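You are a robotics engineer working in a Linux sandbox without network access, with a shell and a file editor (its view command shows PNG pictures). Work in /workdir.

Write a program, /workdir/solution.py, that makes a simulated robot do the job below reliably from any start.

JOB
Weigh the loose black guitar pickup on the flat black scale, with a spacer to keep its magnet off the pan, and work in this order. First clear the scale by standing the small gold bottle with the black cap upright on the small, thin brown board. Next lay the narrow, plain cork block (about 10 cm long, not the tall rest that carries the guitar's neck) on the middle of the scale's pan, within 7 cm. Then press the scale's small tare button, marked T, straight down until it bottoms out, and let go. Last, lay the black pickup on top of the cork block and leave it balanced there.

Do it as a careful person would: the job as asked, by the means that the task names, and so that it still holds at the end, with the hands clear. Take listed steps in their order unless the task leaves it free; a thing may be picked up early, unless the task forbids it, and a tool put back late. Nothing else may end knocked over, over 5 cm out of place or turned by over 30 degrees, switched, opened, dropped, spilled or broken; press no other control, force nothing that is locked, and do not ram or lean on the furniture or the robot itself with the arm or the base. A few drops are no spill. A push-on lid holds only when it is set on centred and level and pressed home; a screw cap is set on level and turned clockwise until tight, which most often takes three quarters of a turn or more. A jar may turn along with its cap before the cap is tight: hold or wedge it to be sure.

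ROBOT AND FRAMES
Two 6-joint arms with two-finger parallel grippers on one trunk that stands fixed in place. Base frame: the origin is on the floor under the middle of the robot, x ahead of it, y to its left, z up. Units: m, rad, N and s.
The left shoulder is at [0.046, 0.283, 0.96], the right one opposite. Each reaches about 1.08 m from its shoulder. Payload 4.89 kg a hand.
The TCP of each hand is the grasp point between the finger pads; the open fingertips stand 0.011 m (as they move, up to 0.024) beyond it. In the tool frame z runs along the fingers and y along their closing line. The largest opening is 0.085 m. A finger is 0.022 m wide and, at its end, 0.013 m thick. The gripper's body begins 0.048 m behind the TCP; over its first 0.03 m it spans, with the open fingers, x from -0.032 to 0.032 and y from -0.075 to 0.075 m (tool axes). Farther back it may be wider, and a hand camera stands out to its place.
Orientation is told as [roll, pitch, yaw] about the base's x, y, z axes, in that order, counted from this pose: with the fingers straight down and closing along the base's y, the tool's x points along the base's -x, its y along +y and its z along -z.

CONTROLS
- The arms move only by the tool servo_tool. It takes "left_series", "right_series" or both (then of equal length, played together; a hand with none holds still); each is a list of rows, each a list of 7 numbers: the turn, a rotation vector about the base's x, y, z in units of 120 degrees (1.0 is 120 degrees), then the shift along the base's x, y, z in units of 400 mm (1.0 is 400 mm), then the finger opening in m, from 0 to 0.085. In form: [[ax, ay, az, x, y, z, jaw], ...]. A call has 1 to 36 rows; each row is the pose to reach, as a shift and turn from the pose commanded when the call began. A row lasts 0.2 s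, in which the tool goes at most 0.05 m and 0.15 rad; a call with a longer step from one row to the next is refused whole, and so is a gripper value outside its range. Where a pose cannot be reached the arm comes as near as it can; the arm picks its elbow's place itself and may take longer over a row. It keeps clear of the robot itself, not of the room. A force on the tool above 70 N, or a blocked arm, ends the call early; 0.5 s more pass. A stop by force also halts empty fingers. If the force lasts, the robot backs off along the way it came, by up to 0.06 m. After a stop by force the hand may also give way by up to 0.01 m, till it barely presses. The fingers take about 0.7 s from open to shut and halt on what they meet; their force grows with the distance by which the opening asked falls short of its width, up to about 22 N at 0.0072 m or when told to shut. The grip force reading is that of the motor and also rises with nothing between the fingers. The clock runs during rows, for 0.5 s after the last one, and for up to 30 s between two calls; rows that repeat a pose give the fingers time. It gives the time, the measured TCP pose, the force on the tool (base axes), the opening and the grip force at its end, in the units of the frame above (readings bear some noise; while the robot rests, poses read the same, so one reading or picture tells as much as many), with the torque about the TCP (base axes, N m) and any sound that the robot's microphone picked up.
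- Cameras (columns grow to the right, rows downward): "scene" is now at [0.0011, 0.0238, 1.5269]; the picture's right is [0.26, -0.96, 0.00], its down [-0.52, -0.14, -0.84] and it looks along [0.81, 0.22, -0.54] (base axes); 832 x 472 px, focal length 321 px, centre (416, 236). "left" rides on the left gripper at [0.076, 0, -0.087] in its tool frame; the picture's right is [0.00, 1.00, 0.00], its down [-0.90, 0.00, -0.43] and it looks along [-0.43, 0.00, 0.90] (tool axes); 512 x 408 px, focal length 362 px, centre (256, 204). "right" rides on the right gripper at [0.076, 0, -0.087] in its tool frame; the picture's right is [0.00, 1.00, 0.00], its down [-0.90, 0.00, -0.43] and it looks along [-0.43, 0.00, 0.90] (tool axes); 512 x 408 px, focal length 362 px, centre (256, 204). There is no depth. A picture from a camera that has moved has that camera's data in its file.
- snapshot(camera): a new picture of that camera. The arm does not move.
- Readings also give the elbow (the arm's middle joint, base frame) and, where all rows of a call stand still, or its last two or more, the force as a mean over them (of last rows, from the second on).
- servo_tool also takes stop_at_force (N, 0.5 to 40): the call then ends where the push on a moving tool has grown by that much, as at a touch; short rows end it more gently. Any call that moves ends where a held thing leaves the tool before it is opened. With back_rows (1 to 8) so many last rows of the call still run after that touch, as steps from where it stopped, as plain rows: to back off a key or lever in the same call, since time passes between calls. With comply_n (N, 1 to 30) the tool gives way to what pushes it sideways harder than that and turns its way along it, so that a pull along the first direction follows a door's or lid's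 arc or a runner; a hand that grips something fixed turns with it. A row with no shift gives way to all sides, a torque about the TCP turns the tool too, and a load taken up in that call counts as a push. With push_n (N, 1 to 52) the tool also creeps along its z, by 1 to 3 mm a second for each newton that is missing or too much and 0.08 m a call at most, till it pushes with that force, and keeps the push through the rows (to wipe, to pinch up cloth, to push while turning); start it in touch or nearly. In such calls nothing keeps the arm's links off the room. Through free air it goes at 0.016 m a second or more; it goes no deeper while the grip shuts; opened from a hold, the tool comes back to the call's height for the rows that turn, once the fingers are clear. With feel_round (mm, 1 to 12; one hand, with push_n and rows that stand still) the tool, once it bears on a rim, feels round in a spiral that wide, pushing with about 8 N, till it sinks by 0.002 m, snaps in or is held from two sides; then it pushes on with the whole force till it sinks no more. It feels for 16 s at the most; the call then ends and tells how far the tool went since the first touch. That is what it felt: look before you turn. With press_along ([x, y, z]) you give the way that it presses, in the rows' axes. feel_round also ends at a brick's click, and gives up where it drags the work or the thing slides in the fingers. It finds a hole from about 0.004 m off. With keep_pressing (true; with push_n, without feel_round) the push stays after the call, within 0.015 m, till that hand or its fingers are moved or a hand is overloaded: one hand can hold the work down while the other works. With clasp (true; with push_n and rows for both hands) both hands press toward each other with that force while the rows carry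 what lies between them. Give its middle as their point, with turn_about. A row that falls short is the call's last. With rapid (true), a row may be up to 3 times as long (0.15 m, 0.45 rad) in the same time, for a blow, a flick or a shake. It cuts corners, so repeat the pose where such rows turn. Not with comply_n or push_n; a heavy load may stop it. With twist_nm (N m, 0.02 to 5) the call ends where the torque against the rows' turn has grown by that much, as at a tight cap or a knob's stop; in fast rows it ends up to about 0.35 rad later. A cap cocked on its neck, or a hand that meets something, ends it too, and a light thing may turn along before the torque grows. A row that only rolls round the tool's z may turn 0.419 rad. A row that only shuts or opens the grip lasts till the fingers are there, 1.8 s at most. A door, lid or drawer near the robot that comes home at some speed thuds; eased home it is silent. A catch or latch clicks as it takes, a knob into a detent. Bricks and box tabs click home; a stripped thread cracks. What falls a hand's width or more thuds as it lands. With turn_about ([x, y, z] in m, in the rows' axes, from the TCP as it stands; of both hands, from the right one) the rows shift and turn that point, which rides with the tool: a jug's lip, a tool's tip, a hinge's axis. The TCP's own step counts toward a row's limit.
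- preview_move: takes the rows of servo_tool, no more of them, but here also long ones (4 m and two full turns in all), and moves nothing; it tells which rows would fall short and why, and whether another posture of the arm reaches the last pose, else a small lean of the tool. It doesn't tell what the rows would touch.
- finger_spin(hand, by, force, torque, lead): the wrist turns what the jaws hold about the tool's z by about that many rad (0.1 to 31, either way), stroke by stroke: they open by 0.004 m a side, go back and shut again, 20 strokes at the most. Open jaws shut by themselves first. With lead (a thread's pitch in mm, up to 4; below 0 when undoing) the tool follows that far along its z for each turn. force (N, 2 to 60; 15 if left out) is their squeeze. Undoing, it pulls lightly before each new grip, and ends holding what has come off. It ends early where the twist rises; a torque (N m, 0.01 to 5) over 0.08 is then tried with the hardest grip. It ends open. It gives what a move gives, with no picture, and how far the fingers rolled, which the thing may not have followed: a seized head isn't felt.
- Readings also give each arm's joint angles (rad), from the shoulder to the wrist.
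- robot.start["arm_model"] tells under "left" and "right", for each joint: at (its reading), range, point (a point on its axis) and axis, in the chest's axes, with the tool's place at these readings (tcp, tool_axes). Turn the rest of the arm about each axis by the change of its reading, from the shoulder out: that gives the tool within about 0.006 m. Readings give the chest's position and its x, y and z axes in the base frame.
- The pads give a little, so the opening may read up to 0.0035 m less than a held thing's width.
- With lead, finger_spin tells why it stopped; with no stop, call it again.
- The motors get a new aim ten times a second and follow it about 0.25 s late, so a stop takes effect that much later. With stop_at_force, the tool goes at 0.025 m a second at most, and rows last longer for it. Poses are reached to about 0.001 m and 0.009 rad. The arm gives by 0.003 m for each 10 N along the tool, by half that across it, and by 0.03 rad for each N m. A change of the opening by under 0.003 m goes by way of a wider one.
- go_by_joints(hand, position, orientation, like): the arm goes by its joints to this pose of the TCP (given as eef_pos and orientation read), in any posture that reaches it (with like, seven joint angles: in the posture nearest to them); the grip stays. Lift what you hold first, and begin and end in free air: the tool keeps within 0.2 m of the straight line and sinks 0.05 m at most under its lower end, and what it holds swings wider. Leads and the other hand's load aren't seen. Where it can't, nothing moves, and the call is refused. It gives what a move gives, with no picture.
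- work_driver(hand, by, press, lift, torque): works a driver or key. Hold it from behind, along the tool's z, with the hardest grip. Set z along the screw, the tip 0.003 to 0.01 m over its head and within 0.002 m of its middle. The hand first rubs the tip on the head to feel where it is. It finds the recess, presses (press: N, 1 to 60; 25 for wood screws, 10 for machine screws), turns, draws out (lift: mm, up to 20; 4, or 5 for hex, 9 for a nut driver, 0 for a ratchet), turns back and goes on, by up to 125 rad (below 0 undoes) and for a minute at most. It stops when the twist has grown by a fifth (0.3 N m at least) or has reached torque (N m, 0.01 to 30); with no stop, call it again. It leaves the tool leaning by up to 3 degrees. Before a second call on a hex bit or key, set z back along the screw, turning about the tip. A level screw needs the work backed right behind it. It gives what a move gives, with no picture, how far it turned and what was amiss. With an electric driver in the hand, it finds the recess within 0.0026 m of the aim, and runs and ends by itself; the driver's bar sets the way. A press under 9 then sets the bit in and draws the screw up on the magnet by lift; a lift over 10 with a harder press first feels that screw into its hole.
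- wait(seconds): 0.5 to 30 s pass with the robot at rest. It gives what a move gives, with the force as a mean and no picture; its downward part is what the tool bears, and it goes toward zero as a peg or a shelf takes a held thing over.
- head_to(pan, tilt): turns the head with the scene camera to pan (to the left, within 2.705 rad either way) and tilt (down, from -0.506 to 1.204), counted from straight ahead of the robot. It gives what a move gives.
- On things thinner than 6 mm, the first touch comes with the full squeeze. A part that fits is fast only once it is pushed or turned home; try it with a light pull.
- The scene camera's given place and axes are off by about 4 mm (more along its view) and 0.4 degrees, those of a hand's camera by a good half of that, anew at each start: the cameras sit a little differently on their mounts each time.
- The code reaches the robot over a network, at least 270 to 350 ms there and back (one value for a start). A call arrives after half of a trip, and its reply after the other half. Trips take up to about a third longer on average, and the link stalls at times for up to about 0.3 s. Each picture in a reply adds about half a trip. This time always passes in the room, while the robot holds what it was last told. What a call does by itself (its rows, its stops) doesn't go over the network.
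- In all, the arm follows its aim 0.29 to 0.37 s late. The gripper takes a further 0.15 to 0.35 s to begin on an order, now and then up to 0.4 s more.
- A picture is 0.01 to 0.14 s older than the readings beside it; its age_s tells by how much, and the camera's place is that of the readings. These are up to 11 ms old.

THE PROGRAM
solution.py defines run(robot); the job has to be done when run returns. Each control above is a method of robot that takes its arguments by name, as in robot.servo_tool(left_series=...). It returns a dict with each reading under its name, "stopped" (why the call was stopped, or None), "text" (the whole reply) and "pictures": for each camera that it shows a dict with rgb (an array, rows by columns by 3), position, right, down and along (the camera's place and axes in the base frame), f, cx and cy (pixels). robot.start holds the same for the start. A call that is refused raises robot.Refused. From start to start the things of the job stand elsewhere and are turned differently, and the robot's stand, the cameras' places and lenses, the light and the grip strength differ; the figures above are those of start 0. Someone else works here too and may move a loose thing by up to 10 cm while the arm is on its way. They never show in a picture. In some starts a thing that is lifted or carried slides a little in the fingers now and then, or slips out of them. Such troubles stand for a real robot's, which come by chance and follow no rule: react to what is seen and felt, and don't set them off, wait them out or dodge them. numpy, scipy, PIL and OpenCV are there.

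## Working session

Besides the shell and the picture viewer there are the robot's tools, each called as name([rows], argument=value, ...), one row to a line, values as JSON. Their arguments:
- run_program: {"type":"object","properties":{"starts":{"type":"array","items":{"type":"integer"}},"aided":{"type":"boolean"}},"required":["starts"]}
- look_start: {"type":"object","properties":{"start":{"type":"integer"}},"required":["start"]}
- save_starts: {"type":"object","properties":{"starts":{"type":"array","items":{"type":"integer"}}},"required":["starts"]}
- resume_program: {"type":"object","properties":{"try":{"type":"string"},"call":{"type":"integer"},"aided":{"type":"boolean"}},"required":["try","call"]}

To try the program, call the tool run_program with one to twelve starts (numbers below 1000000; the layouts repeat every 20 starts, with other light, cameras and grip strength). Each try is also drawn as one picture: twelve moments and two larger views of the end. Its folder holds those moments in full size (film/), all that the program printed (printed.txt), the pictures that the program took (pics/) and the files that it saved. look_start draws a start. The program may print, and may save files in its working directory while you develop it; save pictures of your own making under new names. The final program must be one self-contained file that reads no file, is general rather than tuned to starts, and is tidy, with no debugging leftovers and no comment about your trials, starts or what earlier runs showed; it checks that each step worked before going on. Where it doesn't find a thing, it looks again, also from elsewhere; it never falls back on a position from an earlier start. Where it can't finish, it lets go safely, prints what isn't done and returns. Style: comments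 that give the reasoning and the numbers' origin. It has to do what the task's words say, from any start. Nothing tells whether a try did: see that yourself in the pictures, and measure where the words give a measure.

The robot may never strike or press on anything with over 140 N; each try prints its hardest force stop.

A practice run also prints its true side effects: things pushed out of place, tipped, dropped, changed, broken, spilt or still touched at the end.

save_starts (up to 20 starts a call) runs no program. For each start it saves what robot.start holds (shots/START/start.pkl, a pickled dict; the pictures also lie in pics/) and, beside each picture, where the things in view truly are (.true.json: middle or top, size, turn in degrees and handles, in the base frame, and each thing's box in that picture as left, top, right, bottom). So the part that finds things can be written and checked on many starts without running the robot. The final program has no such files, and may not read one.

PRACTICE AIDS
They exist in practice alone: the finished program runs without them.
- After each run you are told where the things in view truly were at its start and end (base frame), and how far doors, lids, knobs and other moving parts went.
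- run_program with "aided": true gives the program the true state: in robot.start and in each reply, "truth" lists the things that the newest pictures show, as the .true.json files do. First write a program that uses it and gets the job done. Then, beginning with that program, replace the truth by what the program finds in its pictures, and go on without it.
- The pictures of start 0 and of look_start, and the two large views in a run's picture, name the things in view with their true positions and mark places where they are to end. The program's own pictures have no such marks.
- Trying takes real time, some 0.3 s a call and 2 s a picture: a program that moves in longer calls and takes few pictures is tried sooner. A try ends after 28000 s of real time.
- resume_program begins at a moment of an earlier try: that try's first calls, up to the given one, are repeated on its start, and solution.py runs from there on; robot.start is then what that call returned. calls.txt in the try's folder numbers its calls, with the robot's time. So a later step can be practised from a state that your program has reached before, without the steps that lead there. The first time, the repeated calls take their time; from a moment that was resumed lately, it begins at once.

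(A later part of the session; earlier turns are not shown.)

View /workdir/dev/left0.png

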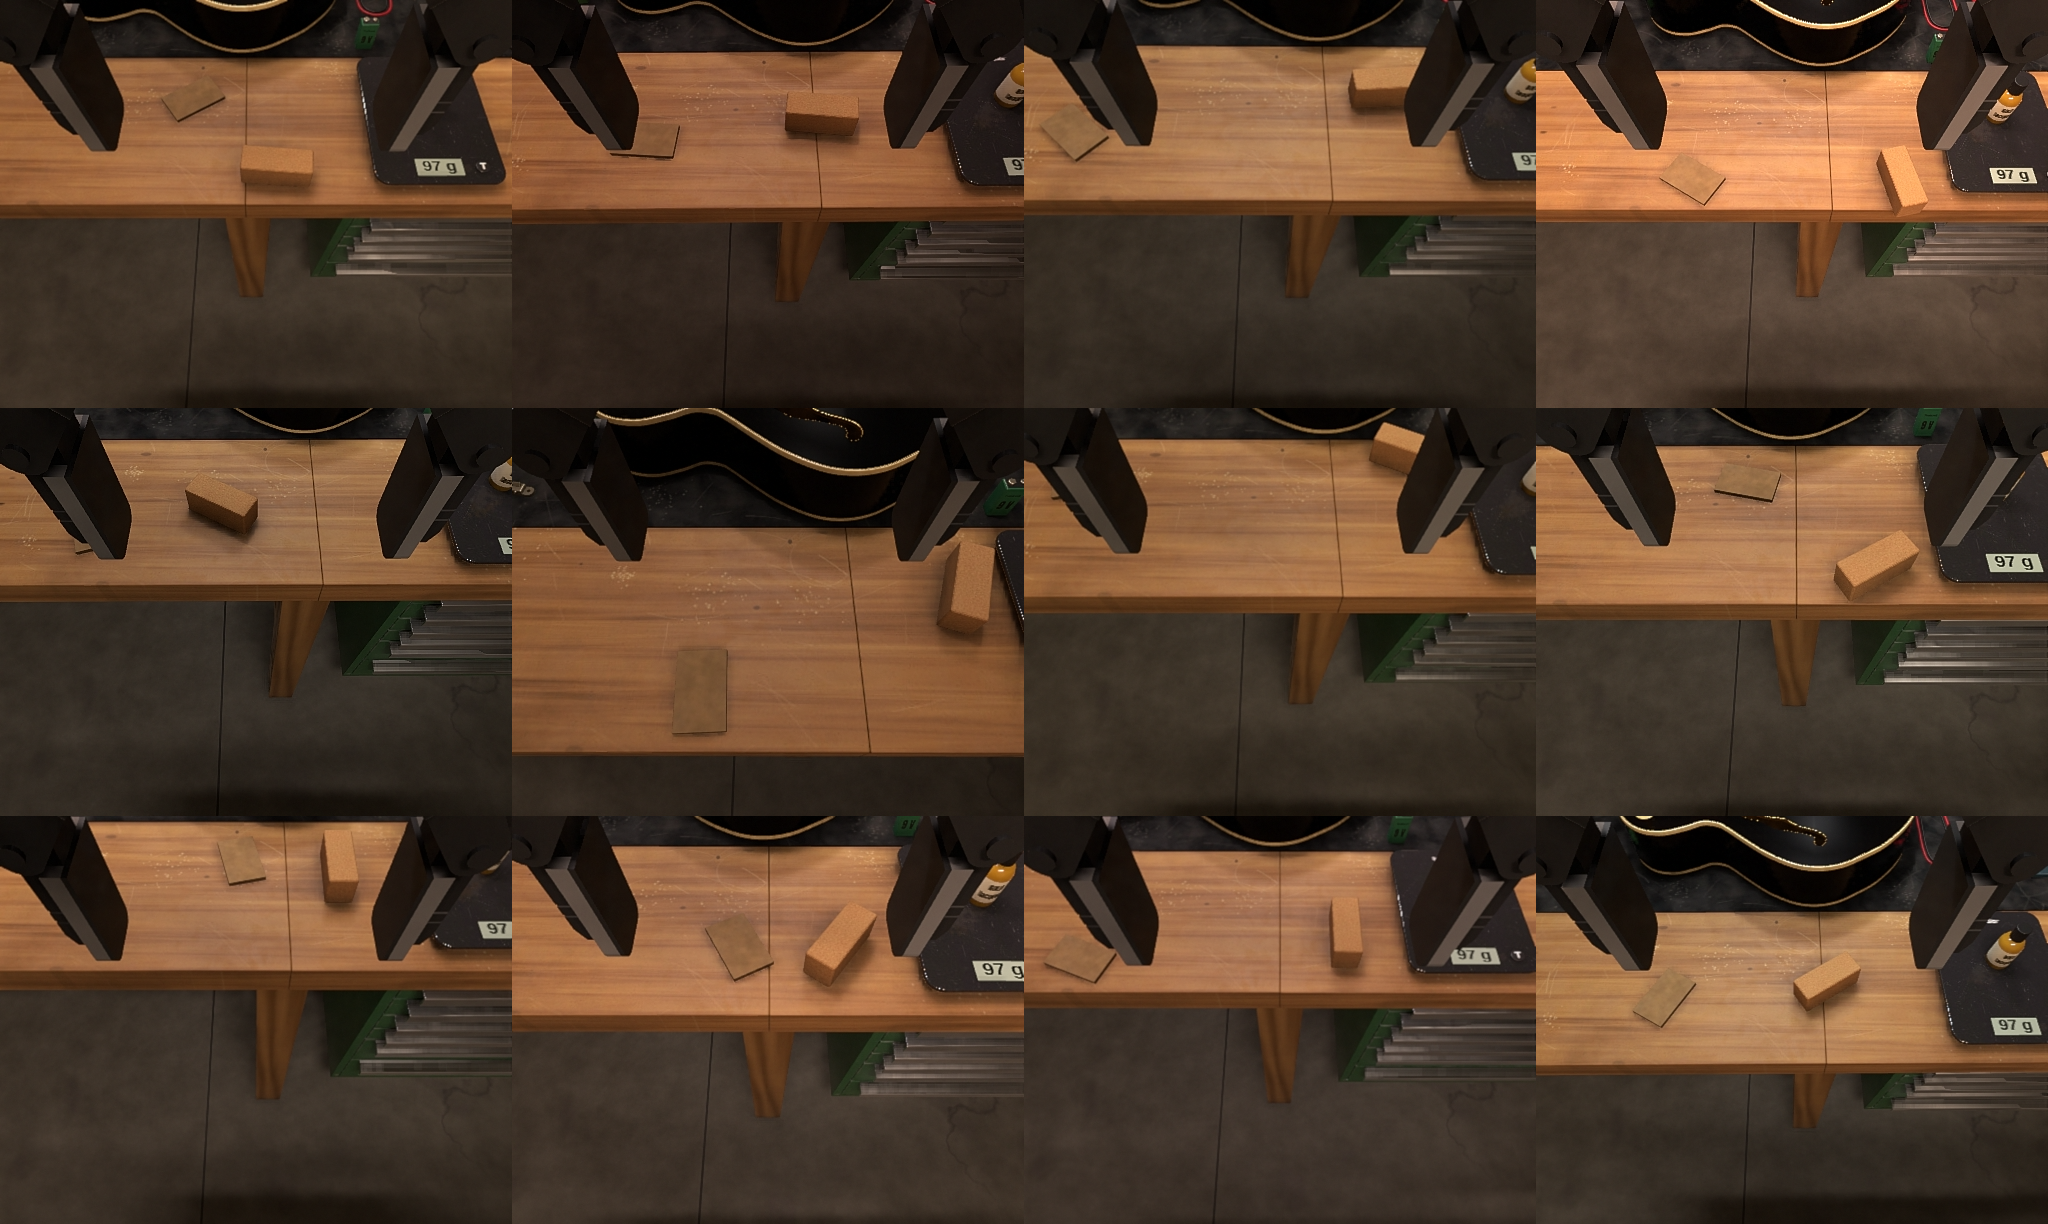

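View /workdir/dev/right0.png

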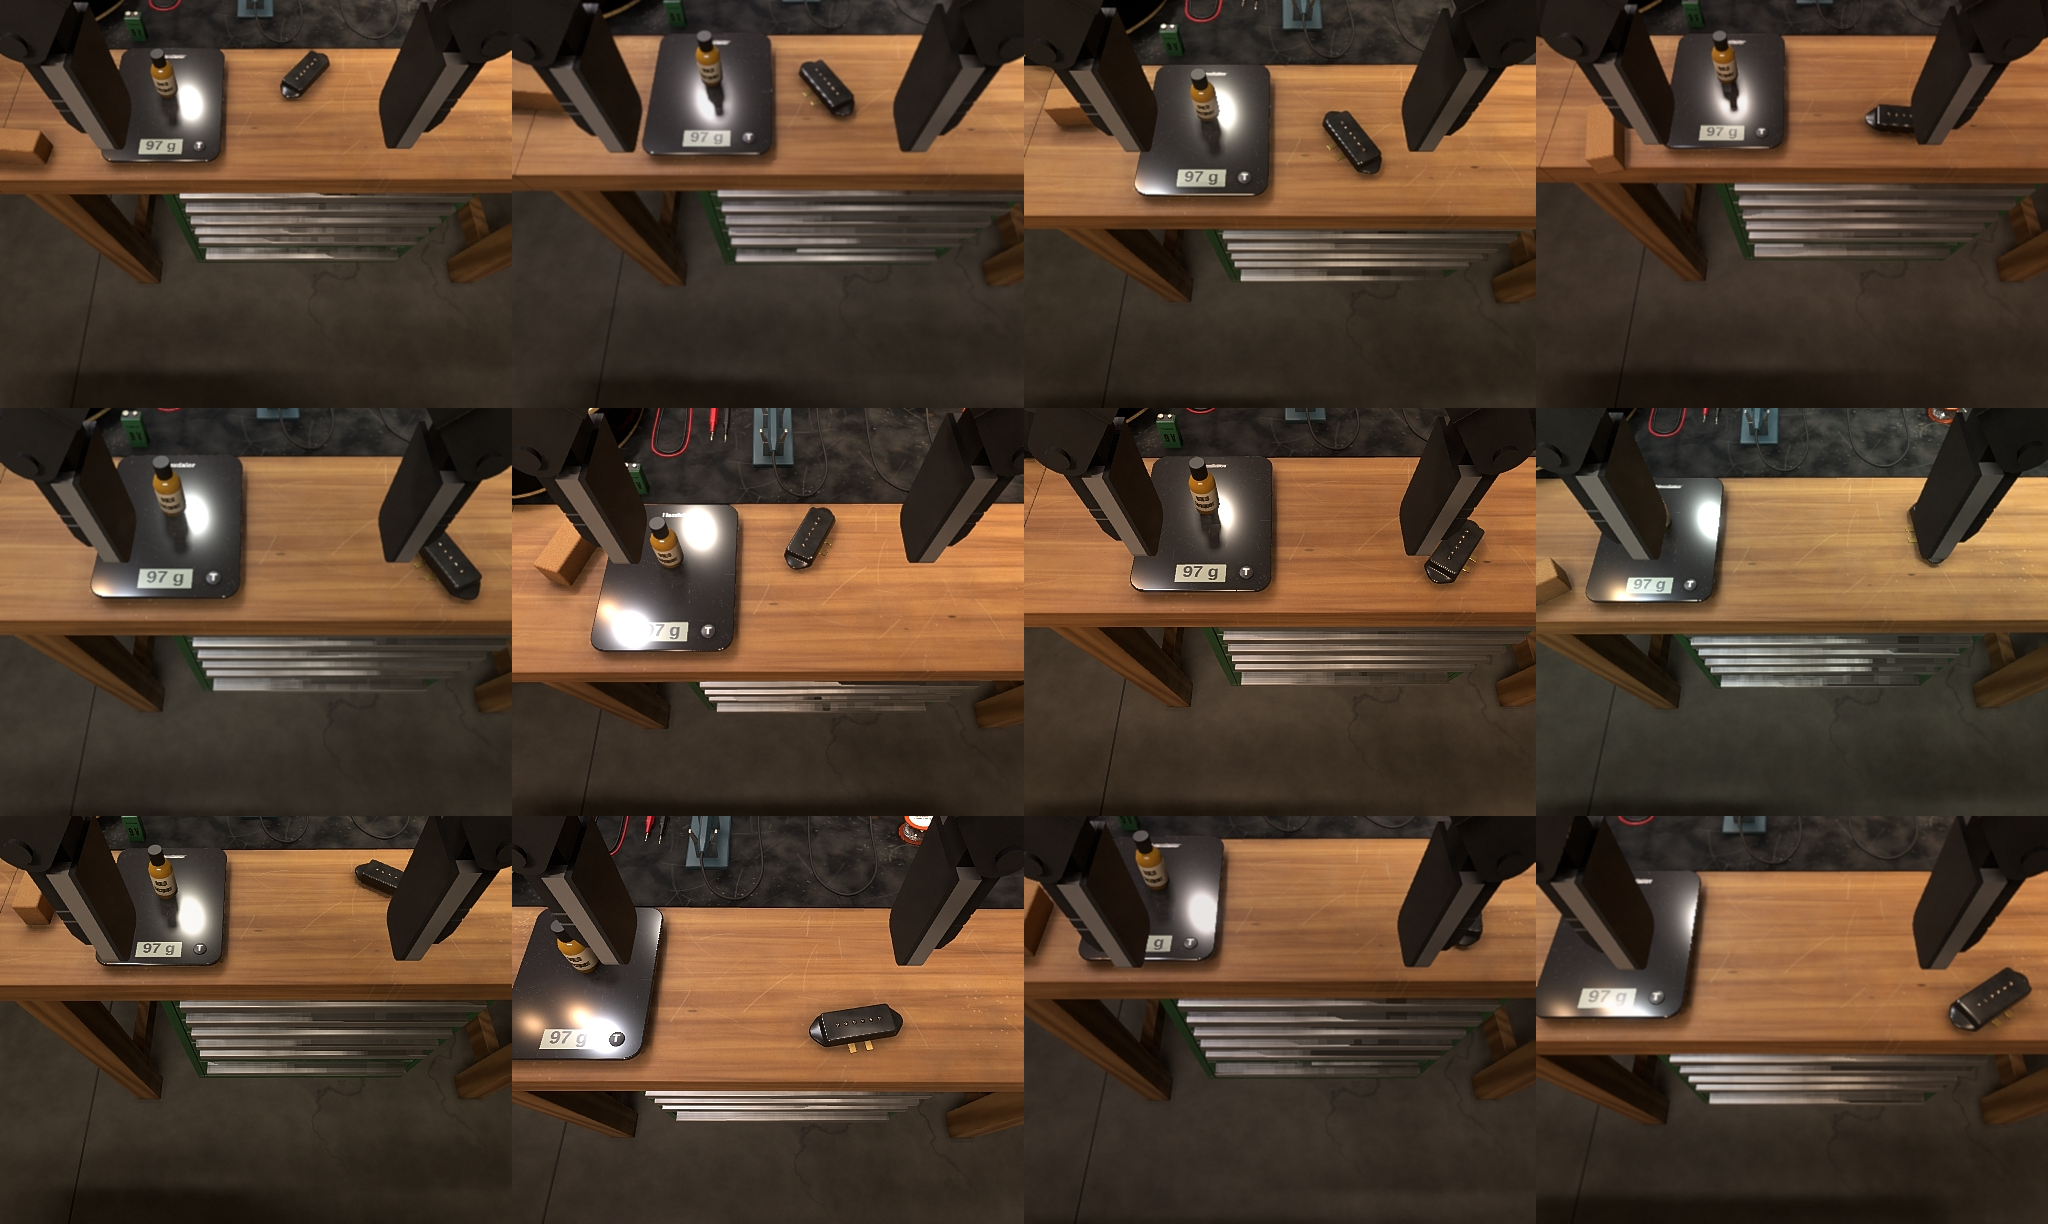

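```bash
cd /workdir; cat > solution.py <<'EOF'
import numpy as np, pickle
from scipy.spatial.transform import Rotation as Rot
R0=np.diag([-1.,1,-1])
def ori(yaw,lean=0.0):
    # lean>0: fingers point toward the hand's heading (yaw)
    return Rot.from_euler('z',yaw).as_matrix()@Rot.from_euler('y',-lean).as_matrix()@R0
class Bot:
    def __init__(s,robot):
        s.r=robot; s.last=robot.start; s.jaw={'left':.085,'right':.085}; s.T={}; s.note(robot.start)
    def note(s,r):
        s.last=r
        tr=r.get('truth')
        if tr:
            if isinstance(tr,dict): tr=tr.get('things',tr)
            for t in tr:
                c=np.array(t.get('centre',t.get('top')))
                o=s.T.get(t['name'])
                if o is not None and np.linalg.norm(o['c']-c)>.002: print('   moved',t['name'],c,t.get('yaw'),t.get('tilt'))
                t=dict(t);t['c']=c;s.T[t['name']]=t
    def pose(s,h):
        return np.array(s.last[h+'_eef_pos']),Rot.from_euler('xyz',s.last[h+'_orientation']).as_matrix()@R0
    def rows(s,h,p,R,jaw,step):
        p0,Ra=s.pose(h)
        if R is None:R=Ra
        rv=Rot.from_matrix(R@Ra.T).as_rotvec(); d=np.array(p)-p0
        n=int(max(1,np.ceil(np.linalg.norm(d)/step),np.ceil(np.linalg.norm(rv)/.13)))
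        return [list(rv*k/n/np.radians(120))+list(d*k/n/.4)+[jaw] for k in range(1,n+1)]
    def move(s,h,p,R=None,jaw=None,step=.04,**kw):
        if jaw is not None:s.jaw[h]=jaw
        r=s.r.servo_tool(**{h+'_series':s.rows(h,p,R,s.jaw[h],step)},**kw); s.note(r)
        print(h,'t',r['t'],'to',np.round(p,4),'at',r[h+'_eef_pos'],r[h+'_orientation'],'F',r[h+'_force'],'w',r[h+'_width'],r[h+'_grip_force'],r['stopped'],list(r.get('pictures',{})))
        return r
    def grip(s,h,j):
        s.jaw[h]=j
        r=s.r.servo_tool(**{h+'_series':[[0]*6+[j]]*3}); s.note(r)
        print(h,'grip',j,r[h+'_eef_pos'],'F',r[h+'_force'],'w',r[h+'_width'],r[h+'_grip_force'],r['stopped'])
        return r
    def snap(s,c):
        r=s.r.snapshot(camera=c); l=s.last; s.note(r); s.last=l; return r
def wrap(a,c=0): return (a-c+np.pi/2)%np.pi-np.pi/2+c
def run(robot):
    b=Bot(robot); V=lambda *a:np.array(a,float)
    r=b.move('left',V(.68,.33,1.2),ori(0)); print(r['text']); print(r.keys())
    r=b.snap('left'); print(r['text']); print(r.keys())
    b.move('right',V(.68,-.25,1.2),ori(0)); b.snap('right')
    b.move('right',V(.55,-.42,1.2),ori(0))
    bo=b.T['gold touch-up bottle']['c']; yaw=np.arctan2(bo[1]-.42,bo[0]-.06); R=ori(yaw,np.radians(18))
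    b.move('left',bo+V(0,0,.13),R); b.snap('left')
    bo=b.T['gold touch-up bottle']['c']
    b.move('left',bo+V(0,0,.07),R,jaw=.07); b.snap('left')
    b.move('left',bo+V(0,0,0),R,step=.01,stop_at_force=4); b.snap('left')
    r=b.grip('left',0); b.snap('left'); print(r['text'])
    b.move('left',bo+V(0,0,.05),R,step=.02); b.snap('left')
    bd=b.T['fibreboard offcut']['c']; R=ori(0,np.radians(18))
    b.move('left',V(bd[0],bd[1],.96),R,step=.03); b.snap('left')
    r=b.move('left',V(bd[0],bd[1],.89),R,step=.01,stop_at_force=2); print(r['text']); b.snap('left')
    b.grip('left',.06)
    b.move('left',V(bd[0],bd[1],1.03),R); b.snap('left')
    ck=b.T['cork block']; c=ck['c']; y=wrap(np.radians(ck['yaw']),-.3); R=ori(y,np.radians(12))
    b.move('left',V(c[0],c[1],1.0),R); b.snap('left')
    b.move('left',V(c[0],c[1],.93),R); b.snap('left')
    b.move('left',V(c[0],c[1],.888),R,step=.01,stop_at_force=4); b.snap('left')
    b.grip('left',0)
    b.move('left',V(c[0],c[1],.94),R,step=.02); b.snap('left')
    pan=b.T['parts scale pan']['c']; R=ori(0,np.radians(12))
    b.move('left',V(pan[0],pan[1],.94),R,step=.03); b.snap('left')
    b.move('left',V(pan[0],pan[1],.895),R,step=.01,stop_at_force=2); b.snap('left')
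    b.grip('left',.06)
    b.move('left',V(pan[0],pan[1],.97),R); b.snap('left')
    b.move('left',V(.55,.35,1.15),ori(0))
    bt=b.T['parts scale tare button']['c']
    b.move('right',bt+V(0,0,.15),ori(0)); b.snap('right')
    b.move('right',bt+V(0,0,.04),ori(0),jaw=0); b.snap('right')
    r=b.move('right',bt+V(0,0,.01),ori(0),step=.003,stop_at_force=8); print(r['text']); b.snap('right'); print(b.T['parts scale tare button'])
    b.move('right',bt+V(0,0,.15),ori(0),jaw=.07); b.snap('right')
    pk=b.T['black spare pickup']; c=pk['c']; R=ori(wrap(np.radians(pk['yaw']),.2))
    b.move('right',V(c[0],c[1],1.0),R); b.snap('right')
    b.move('right',V(c[0],c[1],.93),R); b.snap('right')
    b.move('right',V(c[0],c[1],.885),R,step=.01,stop_at_force=4); b.snap('right')
    b.grip('right',0); b.snap('right')
    b.move('right',V(c[0],c[1],.97),R,step=.02); b.snap('right')
    c=b.T['cork block']['c']; R=ori(0)
    b.move('right',V(c[0],c[1],.97),R,step=.03); b.snap('right')
    b.move('right',V(c[0],c[1],.93),R,step=.01,stop_at_force=2); b.snap('right')
    b.grip('right',.07)
    b.move('right',V(c[0],c[1],1.03),R); b.snap('right')
    b.move('right',V(.65,-.1,1.15),ori(0)); b.snap('right')
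EOF
```

```text
(no output)
```

run_program(starts=[0], aided=true)

```text
start 0: the program ran to its end; ended at 104 s after 66 calls; force stops 0; side effects: touch up tipped; picture: runs/002_start0/film.png
truly, at the start (base frame, m): gold touch-up bottle middle [0.778, 0.0, 0.909], turned -90.0 degrees; fibreboard offcut middle [0.802, 0.328, 0.863], turned -73.0 degrees; cork block middle [0.675, 0.21, 0.879], turned 85.0 degrees; parts scale pan top [0.778, 0.0, 0.878], turned -90.0 degrees; parts scale tare button middle [0.674, -0.055, 0.879], slid to -0.0 (shut 0.0, open 0.002); black spare pickup middle [0.822, -0.212, 0.87], turned 142.0 degrees; gold touch-up bottle cap middle [0.778, 0.0, 0.94], turned -90.0 degrees
truly, at the end (base frame, m): gold touch-up bottle middle [0.835, 0.116, 0.875], turned -127.0 degrees; fibreboard offcut middle [0.803, 0.331, 0.863], turned -73.0 degrees; cork block middle [0.778, 0.0, 0.897], turned 180.0 degrees; parts scale pan top [0.778, 0.0, 0.878], turned -90.0 degrees; parts scale tare button middle [0.674, -0.055, 0.879], slid to -0.0 (shut 0.0, open 0.002); black spare pickup middle [0.778, 0.005, 0.926], turned 180.0 degrees; parts scale middle [0.76, 0.0, 0.869], turned -90.0 degrees; gold touch-up bottle cap middle [0.859, 0.097, 0.875], turned -127.0 degrees; green battery middle [0.91, 0.065, 0.887], turned -90.0 degrees; soldering iron middle [1.041, -0.135, 0.904], turned 0.0 degrees
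truly, parts that move: parts scale tare button slides from 0 (shut) to 2 (open) mm: -0 at the start, -0 to 1.5 on the way, -0 at the end; pickup selector switch turns from -22 (shut) to 22 (open) degrees: -0 at the start, -0 to -0 on the way, -0 at the end; bass thumbwheel turns from 0 (shut) to 360 (open) degrees: 0 at the start, 0 to 0 on the way, 0 at the end; tailpiece turns from 0 (shut) to 110 (open) degrees: -0 at the start, -0 to -0 on the way, -0 at the end; top tool chest drawer slides from 0 (shut) to 375 (open) mm: 0 at the start, 0 to 0 on the way, 0 at the end; second tool chest drawer slides from 0 (shut) to 375 (open) mm: 0 at the start, 0 to 0 on the way, 0 at the end
.2, 1.7]
right_wrist_torque: [-0.01, 0.03, 0.02]
right_width: 0.0
right_grip_force: 12.4
right_joint angles: [0.349, 0.614, 0.0, 1.384, 1.998, 1.569, 0.349]
right_elbow: [0.2882, -0.3292, 1.3098]
right joints allow a turn about the tool's z of: [2.618, -3.316]
chest position: [0.0001, -0.0, 0.9599]
chest axes: [[1.0, 0.0, 0.0], [0.0, 1.0, 0.0], [0.0, 0.0, 1.0]]
head pan, tilt: [0.265, 0.569]
heard: click
stopped in row 9 (right hand): the force on the tool changed by as much as was asked; the commanded pose now lies on the row's line, as far along as the tool got
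{'name': 'parts scale tare button', 'centre': [0.674, -0.055, 0.878], 'handles': [[0.674, -0.055, 0.879]], 'moves': 'slides', 'axis': [0.0, 0.0, -1.0], 'now': 0.0015, 'shut_open': [0.0, 0.002], 'c': array([ 0.674, -0.055,  0.878])}
right t 77.6 to [ 0.674 -0.055  1.029] at [0.6743, -0.0555, 1.0292] [0.004, -0.004, 0.0] F [0.8, -0.5, 0.2] w 0.0705 0.1 None []
right t 80.2 to [ 0.822 -0.212  1.   ] at [0.8203, -0.2109, 1.0014] [-0.005, 0.005, -0.665] F [-0.4, -0.1, 0.2] w 0.0705 0.1 None []
right t 82.1 to [ 0.822 -0.212  0.93 ] at [0.8231, -0.2125, 0.9287] [0.0, -0.002, -0.663] F [0.2, 0.8, 0.2] w 0.0705 0.0 None []
right t 85.3 to [ 0.822 -0.212  0.885] at [0.8231, -0.2122, 0.8836] [0.0, -0.002, -0.663] F [-0.8, 0.9, 0.2] w 0.0705 0.1 None []
   moved black spare pickup [ 0.825 -0.208  0.87 ] 142.0 0
right grip 0 [0.8228, -0.2124, 0.8846] F [0.0, 0.2, 3.1] w 0.0407 22.3 None
   moved black spare pickup [ 0.823 -0.207  0.955] 142.0 0
right t 91.0 to [ 0.822 -0.212  0.97 ] at [0.8211, -0.2116, 0.9697] [-0.005, 0.002, -0.663] F [0.5, -0.1, -1.9] w 0.0407 20.8 None []
   moved black spare pickup [0.777 0.004 0.954] 180.0 0
right t 94.0 to [0.778 0.    0.97 ] at [0.7775, -0.0011, 0.9684] [0.007, 0.004, -0.002] F [-0.6, -0.1, -0.8] w 0.0407 21.7 None []
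   moved black spare pickup [0.778 0.005 0.926] 180.0 0
right t 96.9 to [0.778 0.    0.93 ] at [0.7786, 0.0001, 0.9405] [0.0, -0.005, -0.002] F [0.1, 0.2, 1.2] w 0.0407 21.2 stopped in row 4 (right hand): the force on the tool changed by as much as was asked; the commanded pose now lies on the row's line, as far along as the tool got []
right grip 0.07 [0.7786, 0.0001, 0.9405] F [0.4, 0.5, 0.1] w 0.0699 0.1 None
right t 101.1 to [0.778 0.    1.03 ] at [0.7789, 0.0002, 1.0303] [0.0, 0.0, 0.005] F [0.6, 0.0, 0.3] w 0.0699 0.1 None []
right t 103.7 to [ 0.65 -0.1   1.15] at [0.6513, -0.0997, 1.1506] [0.0, 0.0, 0.005] F [0.6, 0.3, -0.6] w 0.0699 0.1 None []
```

```bash
cd /workdir; ls runs/002_start0 runs/002_start0/pics | head -40; grep -v "^right_\|^left_\|^chest\|^head" runs/002_start0/printed.txt | cut -c1-260 | head -70
```

```text
runs/002_start0:
calls.txt
film
film.png
pics
printed.txt
solution.py

runs/002_start0/pics:
000_left.json
000_left.png
000_right.json
000_right.png
000_scene.json
000_scene.png
002_left.json
002_left.png
004_right.json
004_right.png
008_left.json
008_left.png
011_left.json
011_left.png
014_left.json
014_left.png
016_left.json
016_left.png
018_left.json
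018_left.png
021_left.json
021_left.png
024_left.json
024_left.png
027_left.json
027_left.png
030_left.json
030_left.png
032_left.json
032_left.png
034_left.json
left t 1.9 to [0.68 0.33 1.2 ] at [0.6809, 0.3301, 1.2027] [-0.002, 0.002, 0.0] F [0.4, -0.4, -0.1] w 0.0849 0.0 None []
t: 1.9
left joints allow a turn about the tool's z of: [2.967, -3.142]
dict_keys(['stopped', 'text', 't', 'left_eef_pos', 'left_orientation', 'left_force', 'left_wrist_torque', 'left_width', 'left_grip_force', 'left_joint angles', 'left_elbow', 'right_eef_pos', 'right_orientation', 'right_force', 'right_wrist_torque', 'right_widt
taken
dict_keys(['stopped', 'text', 'taken', 'truth', 'pictures'])
right t 4.7 to [ 0.68 -0.25  1.2 ] at [0.6804, -0.2499, 1.2011] [0.002, 0.002, 0.0] F [-0.4, 0.4, -0.3] w 0.0852 0.2 None []
right t 7.3 to [ 0.55 -0.42  1.2 ] at [0.5493, -0.4224, 1.1981] [0.004, -0.001, 0.0] F [0.4, -0.7, 0.8] w 0.0852 0.0 None []
left t 10.3 to [0.778 0.    1.039] at [0.7765, -0.0001, 1.0377] [-0.002, -0.312, -0.533] F [0.2, 0.5, -0.3] w 0.0849 0.0 None []
left t 12.8 to [0.778 0.    0.979] at [0.7783, 0.0007, 0.9786] [0.003, -0.319, -0.524] F [0.0, 0.5, -0.3] w 0.0704 0.0 None []
left t 17.0 to [0.778 0.    0.909] at [0.7781, -0.0008, 0.908] [-0.001, -0.312, -0.529] F [0.0, -0.1, -0.1] w 0.0704 0.0 None []
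left grip 0 [0.7781, -0.0008, 0.9082] F [0.3, 0.3, 0.7] w 0.032 21.9 None
t: 19.8
left joints allow a turn about the tool's z of: [2.793, -3.142]
   moved gold touch-up bottle [0.777 0.    0.961] -90.0 0
   moved gold touch-up bottle cap [0.777 0.    0.992] -90.0 0
left t 21.9 to [0.778 0.    0.959] at [0.7779, -0.0002, 0.9598] [-0.001, -0.312, -0.529] F [0.5, -0.7, -0.5] w 0.032 21.8 None []
   moved gold touch-up bottle [0.835 0.116 0.875] -127.0 91
   moved gold touch-up bottle cap [0.859 0.097 0.875] -127.0 91
left t 24.9 to [0.802 0.328 0.96 ] at [0.7925, 0.213, 0.961] [0.002, -0.319, -0.184] F [-0.3, -0.4, -0.4] w 0.0 17.8 stopped in row 9 (left hand): the held thing left the tool; the commanded pose is now the measured one []
left t 31.8 to [0.802 0.328 0.89 ] at [0.8007, 0.3202, 0.8921] [-0.008, -0.316, -0.016] F [0.2, 0.4, -0.2] w 0.0 17.5 stopped in row 14 (left hand): the force on the tool changed by as much as was asked; the commanded pose now lies on the row's line, as far al
t: 31.8
left joints allow a turn about the tool's z of: [2.967, -3.142]
stopped in row 14 (left hand): the force on the tool changed by as much as was asked; the commanded pose now lies on the row's line, as far along as the tool got
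   moved fibreboard offcut [0.803 0.331 0.863] -73.0 0
left grip 0.06 [0.8006, 0.3204, 0.8923] F [0.0, 0.0, 0.3] w 0.061 0.0 None
left t 36.2 to [0.802 0.328 1.03 ] at [0.7997, 0.3275, 1.0307] [0.004, -0.314, 0.0] F [-0.3, -0.5, -0.3] w 0.061 0.1 None []
left t 40.3 to [0.675 0.21  1.   ] at [0.6782, 0.2108, 0.9995] [0.002, -0.208, -1.663] F [0.2, -0.4, -0.4] w 0.061 0.0 None []
left t 42.1 to [0.675 0.21  0.93 ] at [0.6752, 0.2098, 0.9301] [0.0, -0.208, -1.652] F [0.1, -0.3, 0.2] w 0.061 0.1 None []
left t 45.3 to [0.675 0.21  0.888] at [0.6748, 0.2094, 0.8874] [0.0, -0.208, -1.661] F [-0.1, 0.4, 0.1] w 0.061 0.0 None []
left grip 0 [0.6749, 0.2095, 0.8875] F [-0.3, 0.0, 0.3] w 0.0359 21.7 None
   moved cork block [0.675 0.21  0.933] 85.0 0
left t 49.2 to [0.675 0.21  0.94 ] at [0.6749, 0.2097, 0.9412] [-0.005, -0.211, -1.66] F [0.5, 0.0, -0.8] w 0.0359 21.5 None []
   moved cork block [0.776 0.    0.925] -180.0 3
left t 53.4 to [0.778 0.    0.94 ] at [0.7768, -0.0002, 0.9399] [0.0, -0.213, 0.007] F [-0.1, -0.6, -0.4] w 0.0359 21.3 None []
   moved cork block [0.777 0.    0.899] 180.0 2
left t 56.1 to [0.778 0.    0.895] at [0.7779, 0.0001, 0.9144] [-0.002, -0.213, -0.002] F [0.6, 0.2, -0.1] w 0.0359 21.3 stopped in row 4 (left hand): the force on the tool changed by as much as was asked; the commanded pose now lies on the row's line, as far 
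   moved cork block [0.778 0.    0.897] 180.0 0
left grip 0.06 [0.7779, 0.0001, 0.9147] F [0.2, -0.2, 0.0] w 0.0598 0.0 None
left t 60.1 to [0.778 0.    0.97 ] at [0.778, -0.0006, 0.9694] [0.005, -0.202, -0.003] F [0.4, 0.2, 0.4] w 0.0598 0.0 None []
left t 64.0 to [0.55 0.35 1.15] at [0.5495, 0.3513, 1.1503] [-0.005, -0.007, 0.002] F [-0.7, -0.5, 0.4] w 0.0598 0.0 None []
right t 68.0 to [ 0.674 -0.055  1.029] at [0.6742, -0.0574, 1.0288] [0.0, 0.0, 0.0] F [-0.7, 0.4, 0.3] w 0.0852 0.0 None []
right t 71.6 to [ 0.674 -0.055  0.919] at [0.6734, -0.0536, 0.9203] [-0.002, 0.002, 0.0] F [-0.9, 0.6, -0.3] w 0.0 17.5 None []
right t 74.7 to [ 0.674 -0.055  0.889] at [0.6737, -0.0538, 0.9028] [0.002, 0.0, 0.0] F [-0.5, -0.2, 1.7] w 0.0 12.4 stopped in row 9 (right hand): the force on the tool changed by as much as was asked; the commanded pose now lies on the row's line, as far alo
t: 74.7
right joints allow a turn about the tool's z of: [2.618, -3.316]
heard: click
stopped in row 9 (right hand): the force on the tool changed by as much as was asked; the commanded pose now lies on the row's line, as far along as the tool got
{'name': 'parts scale tare button', 'centre': [0.674, -0.055, 0.878], 'handles': [[0.674, -0.055, 0.879]], 'moves': 'slides', 'axis': [0.0, 0.0, -1.0], 'now': 0.0015, 'shut_open': [0.0, 0.002], 'c': array([ 0.674, -0.055,  0.878])}
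right t 77.6 to [ 0.674 -0.055  1.029] at [0.6743, -0.0555, 1.0292] [0.004, -0.004, 0.0] F [0.8, -0.5, 0.2] w 0.0705 0.1 None []
right t 80.2 to [ 0.822 -0.212  1.   ] at [0.8203, -0.2109, 1.0014] [-0.005, 0.005, -0.665] F [-0.4, -0.1, 0.2] w 0.0705 0.1 None []
right t 82.1 to [ 0.822 -0.212  0.93 ] at [0.8231, -0.2125, 0.9287] [0.0, -0.002, -0.663] F [0.2, 0.8, 0.2] w 0.0705 0.0 None []
right t 85.3 to [ 0.822 -0.212  0.885] at [0.8231, -0.2122, 0.8836] [0.0, -0.002, -0.663] F [-0.8, 0.9, 0.2] w 0.0705 0.1 None []
   moved black spare pickup [ 0.825 -0.208  0.87 ] 142.0 0
right grip 0 [0.8228, -0.2124, 0.8846] F [0.0, 0.2, 3.1] w 0.0407 22.3 None
   moved black spare pickup [ 0.823 -0.207  0.955] 142.0 0
right t 91.0 to [ 0.822 -0.212  0.97 ] at [0.8211, -0.2116, 0.9697] [-0.005, 0.002, -0.663] F [0.5, -0.1, -1.9] w 0.0407 20.8 None []
   moved black spare pickup [0.777 0.004 0.954] 180.0 0
right t 94.0 to [0.778 0.    0.97 ] at [0.7775, -0.0011, 0.9684] [0.007, 0.004, -0.002] F [-0.6, -0.1, -0.8] w 0.0407 21.7 None []
   moved black spare pickup [0.778 0.005 0.926] 180.0 0
right t 96.9 to [0.778 0.    0.93 ] at [0.7786, 0.0001, 0.9405] [0.0, -0.005, -0.002] F [0.1, 0.2, 1.2] w 0.0407 21.2 stopped in row 4 (right hand): the force on the tool changed by as much as was asked; the commanded pose now lies on the row's line, as far al
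right grip 0.07 [0.7786, 0.0001, 0.9405] F [0.4, 0.5, 0.1] w 0.0699 0.1 None
right t 101.1 to [0.778 0.    1.03 ] at [0.7789, 0.0002, 1.0303] [0.0, 0.0, 0.005] F [0.6, 0.0, 0.3] w 0.0699 0.1 None []
right t 103.7 to [ 0.65 -0.1   1.15] at [0.6513, -0.0997, 1.1506] [0.0, 0.0, 0.005] F [0.6, 0.3, -0.6] w 0.0699 0.1 None []
```

View /workdir/runs/002_start0/film.png

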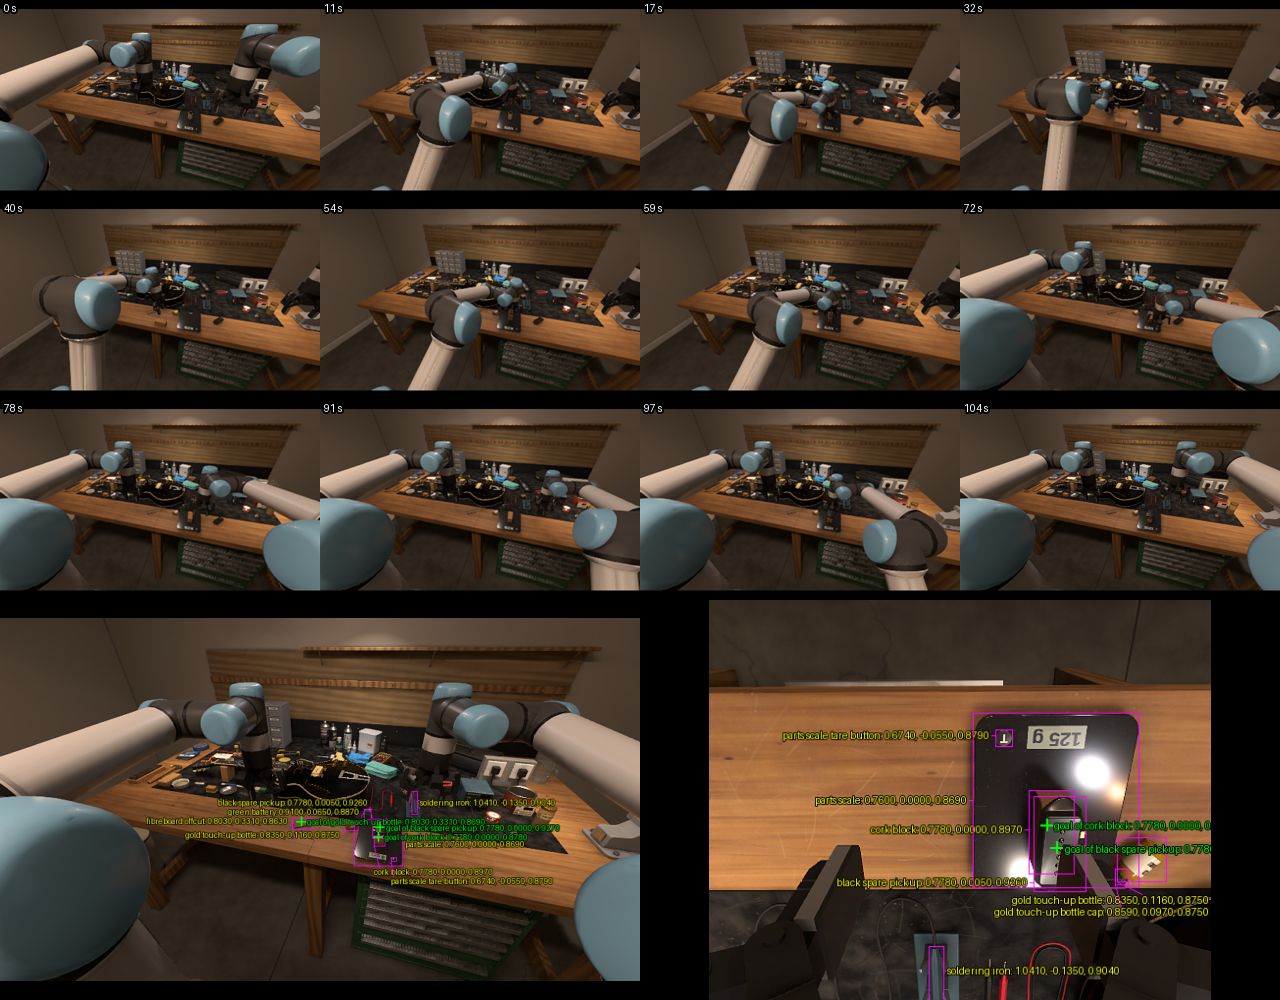

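```bash
cd /workdir; cat > dev/mont.py <<'EOF'
import sys,glob,cv2,numpy as np,os
def mont(files,out,cols=4,scale=1.0,flip=True):
    ims=[]
    for f in files:
        im=cv2.imread(f)
        if 'scene' in f: im=cv2.resize(im,(512,290)); im=np.vstack([im,np.zeros((118,512,3),np.uint8)])
        elif flip and im.shape[:2]==(408,512): im=im[::-1,::-1].copy()
        cv2.putText(im,'/'.join(f.split('/')[-3::2]),(5,400),0,.5,(0,255,0),1)
        ims.append(cv2.resize(im,None,fx=scale,fy=scale,interpolation=cv2.INTER_AREA))
    while len(ims)%cols: ims.append(np.zeros_like(ims[0]))
    cv2.imwrite(out,np.vstack([np.hstack(ims[i:i+cols]) for i in range(0,len(ims),cols)]))
if __name__=='__main__':
    mont(sys.argv[4:],sys.argv[1],int(sys.argv[2]),float(sys.argv[3]))
EOF
F=($(ls runs/002_start0/pics/*.png | grep -v 000_)); echo ${#F[@]}; python3 dev/mont.py dev/m1.png 4 0.8 ${F[@]:0:16}; python3 dev/mont.py dev/m2.png 4 0.8 ${F[@]:16:16}; cat runs/002_start0/calls.txt | cut -c1-200 | head -30
```

```text
30
1 1.9 s servo_tool
2 2.2 s snapshot
3 4.7 s servo_tool
4 5.0 s snapshot
5 7.3 s servo_tool
6 10.3 s servo_tool
7 10.6 s snapshot
8 12.8 s servo_tool
9 13.1 s snapshot
10 17.0 s servo_tool
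11 17.3 s snapshot
12 19.8 s servo_tool
13 20.1 s snapshot
14 21.9 s servo_tool
15 22.2 s snapshot
16 24.9 s servo_tool
17 25.3 s snapshot
18 31.8 s servo_tool
19 32.2 s snapshot
20 34.5 s servo_tool
21 36.2 s servo_tool
22 36.5 s snapshot
23 40.3 s servo_tool
24 40.6 s snapshot
25 42.1 s servo_tool
26 42.4 s snapshot
27 45.3 s servo_tool
28 45.6 s snapshot
29 47.7 s servo_tool
30 49.2 s servo_tool
```

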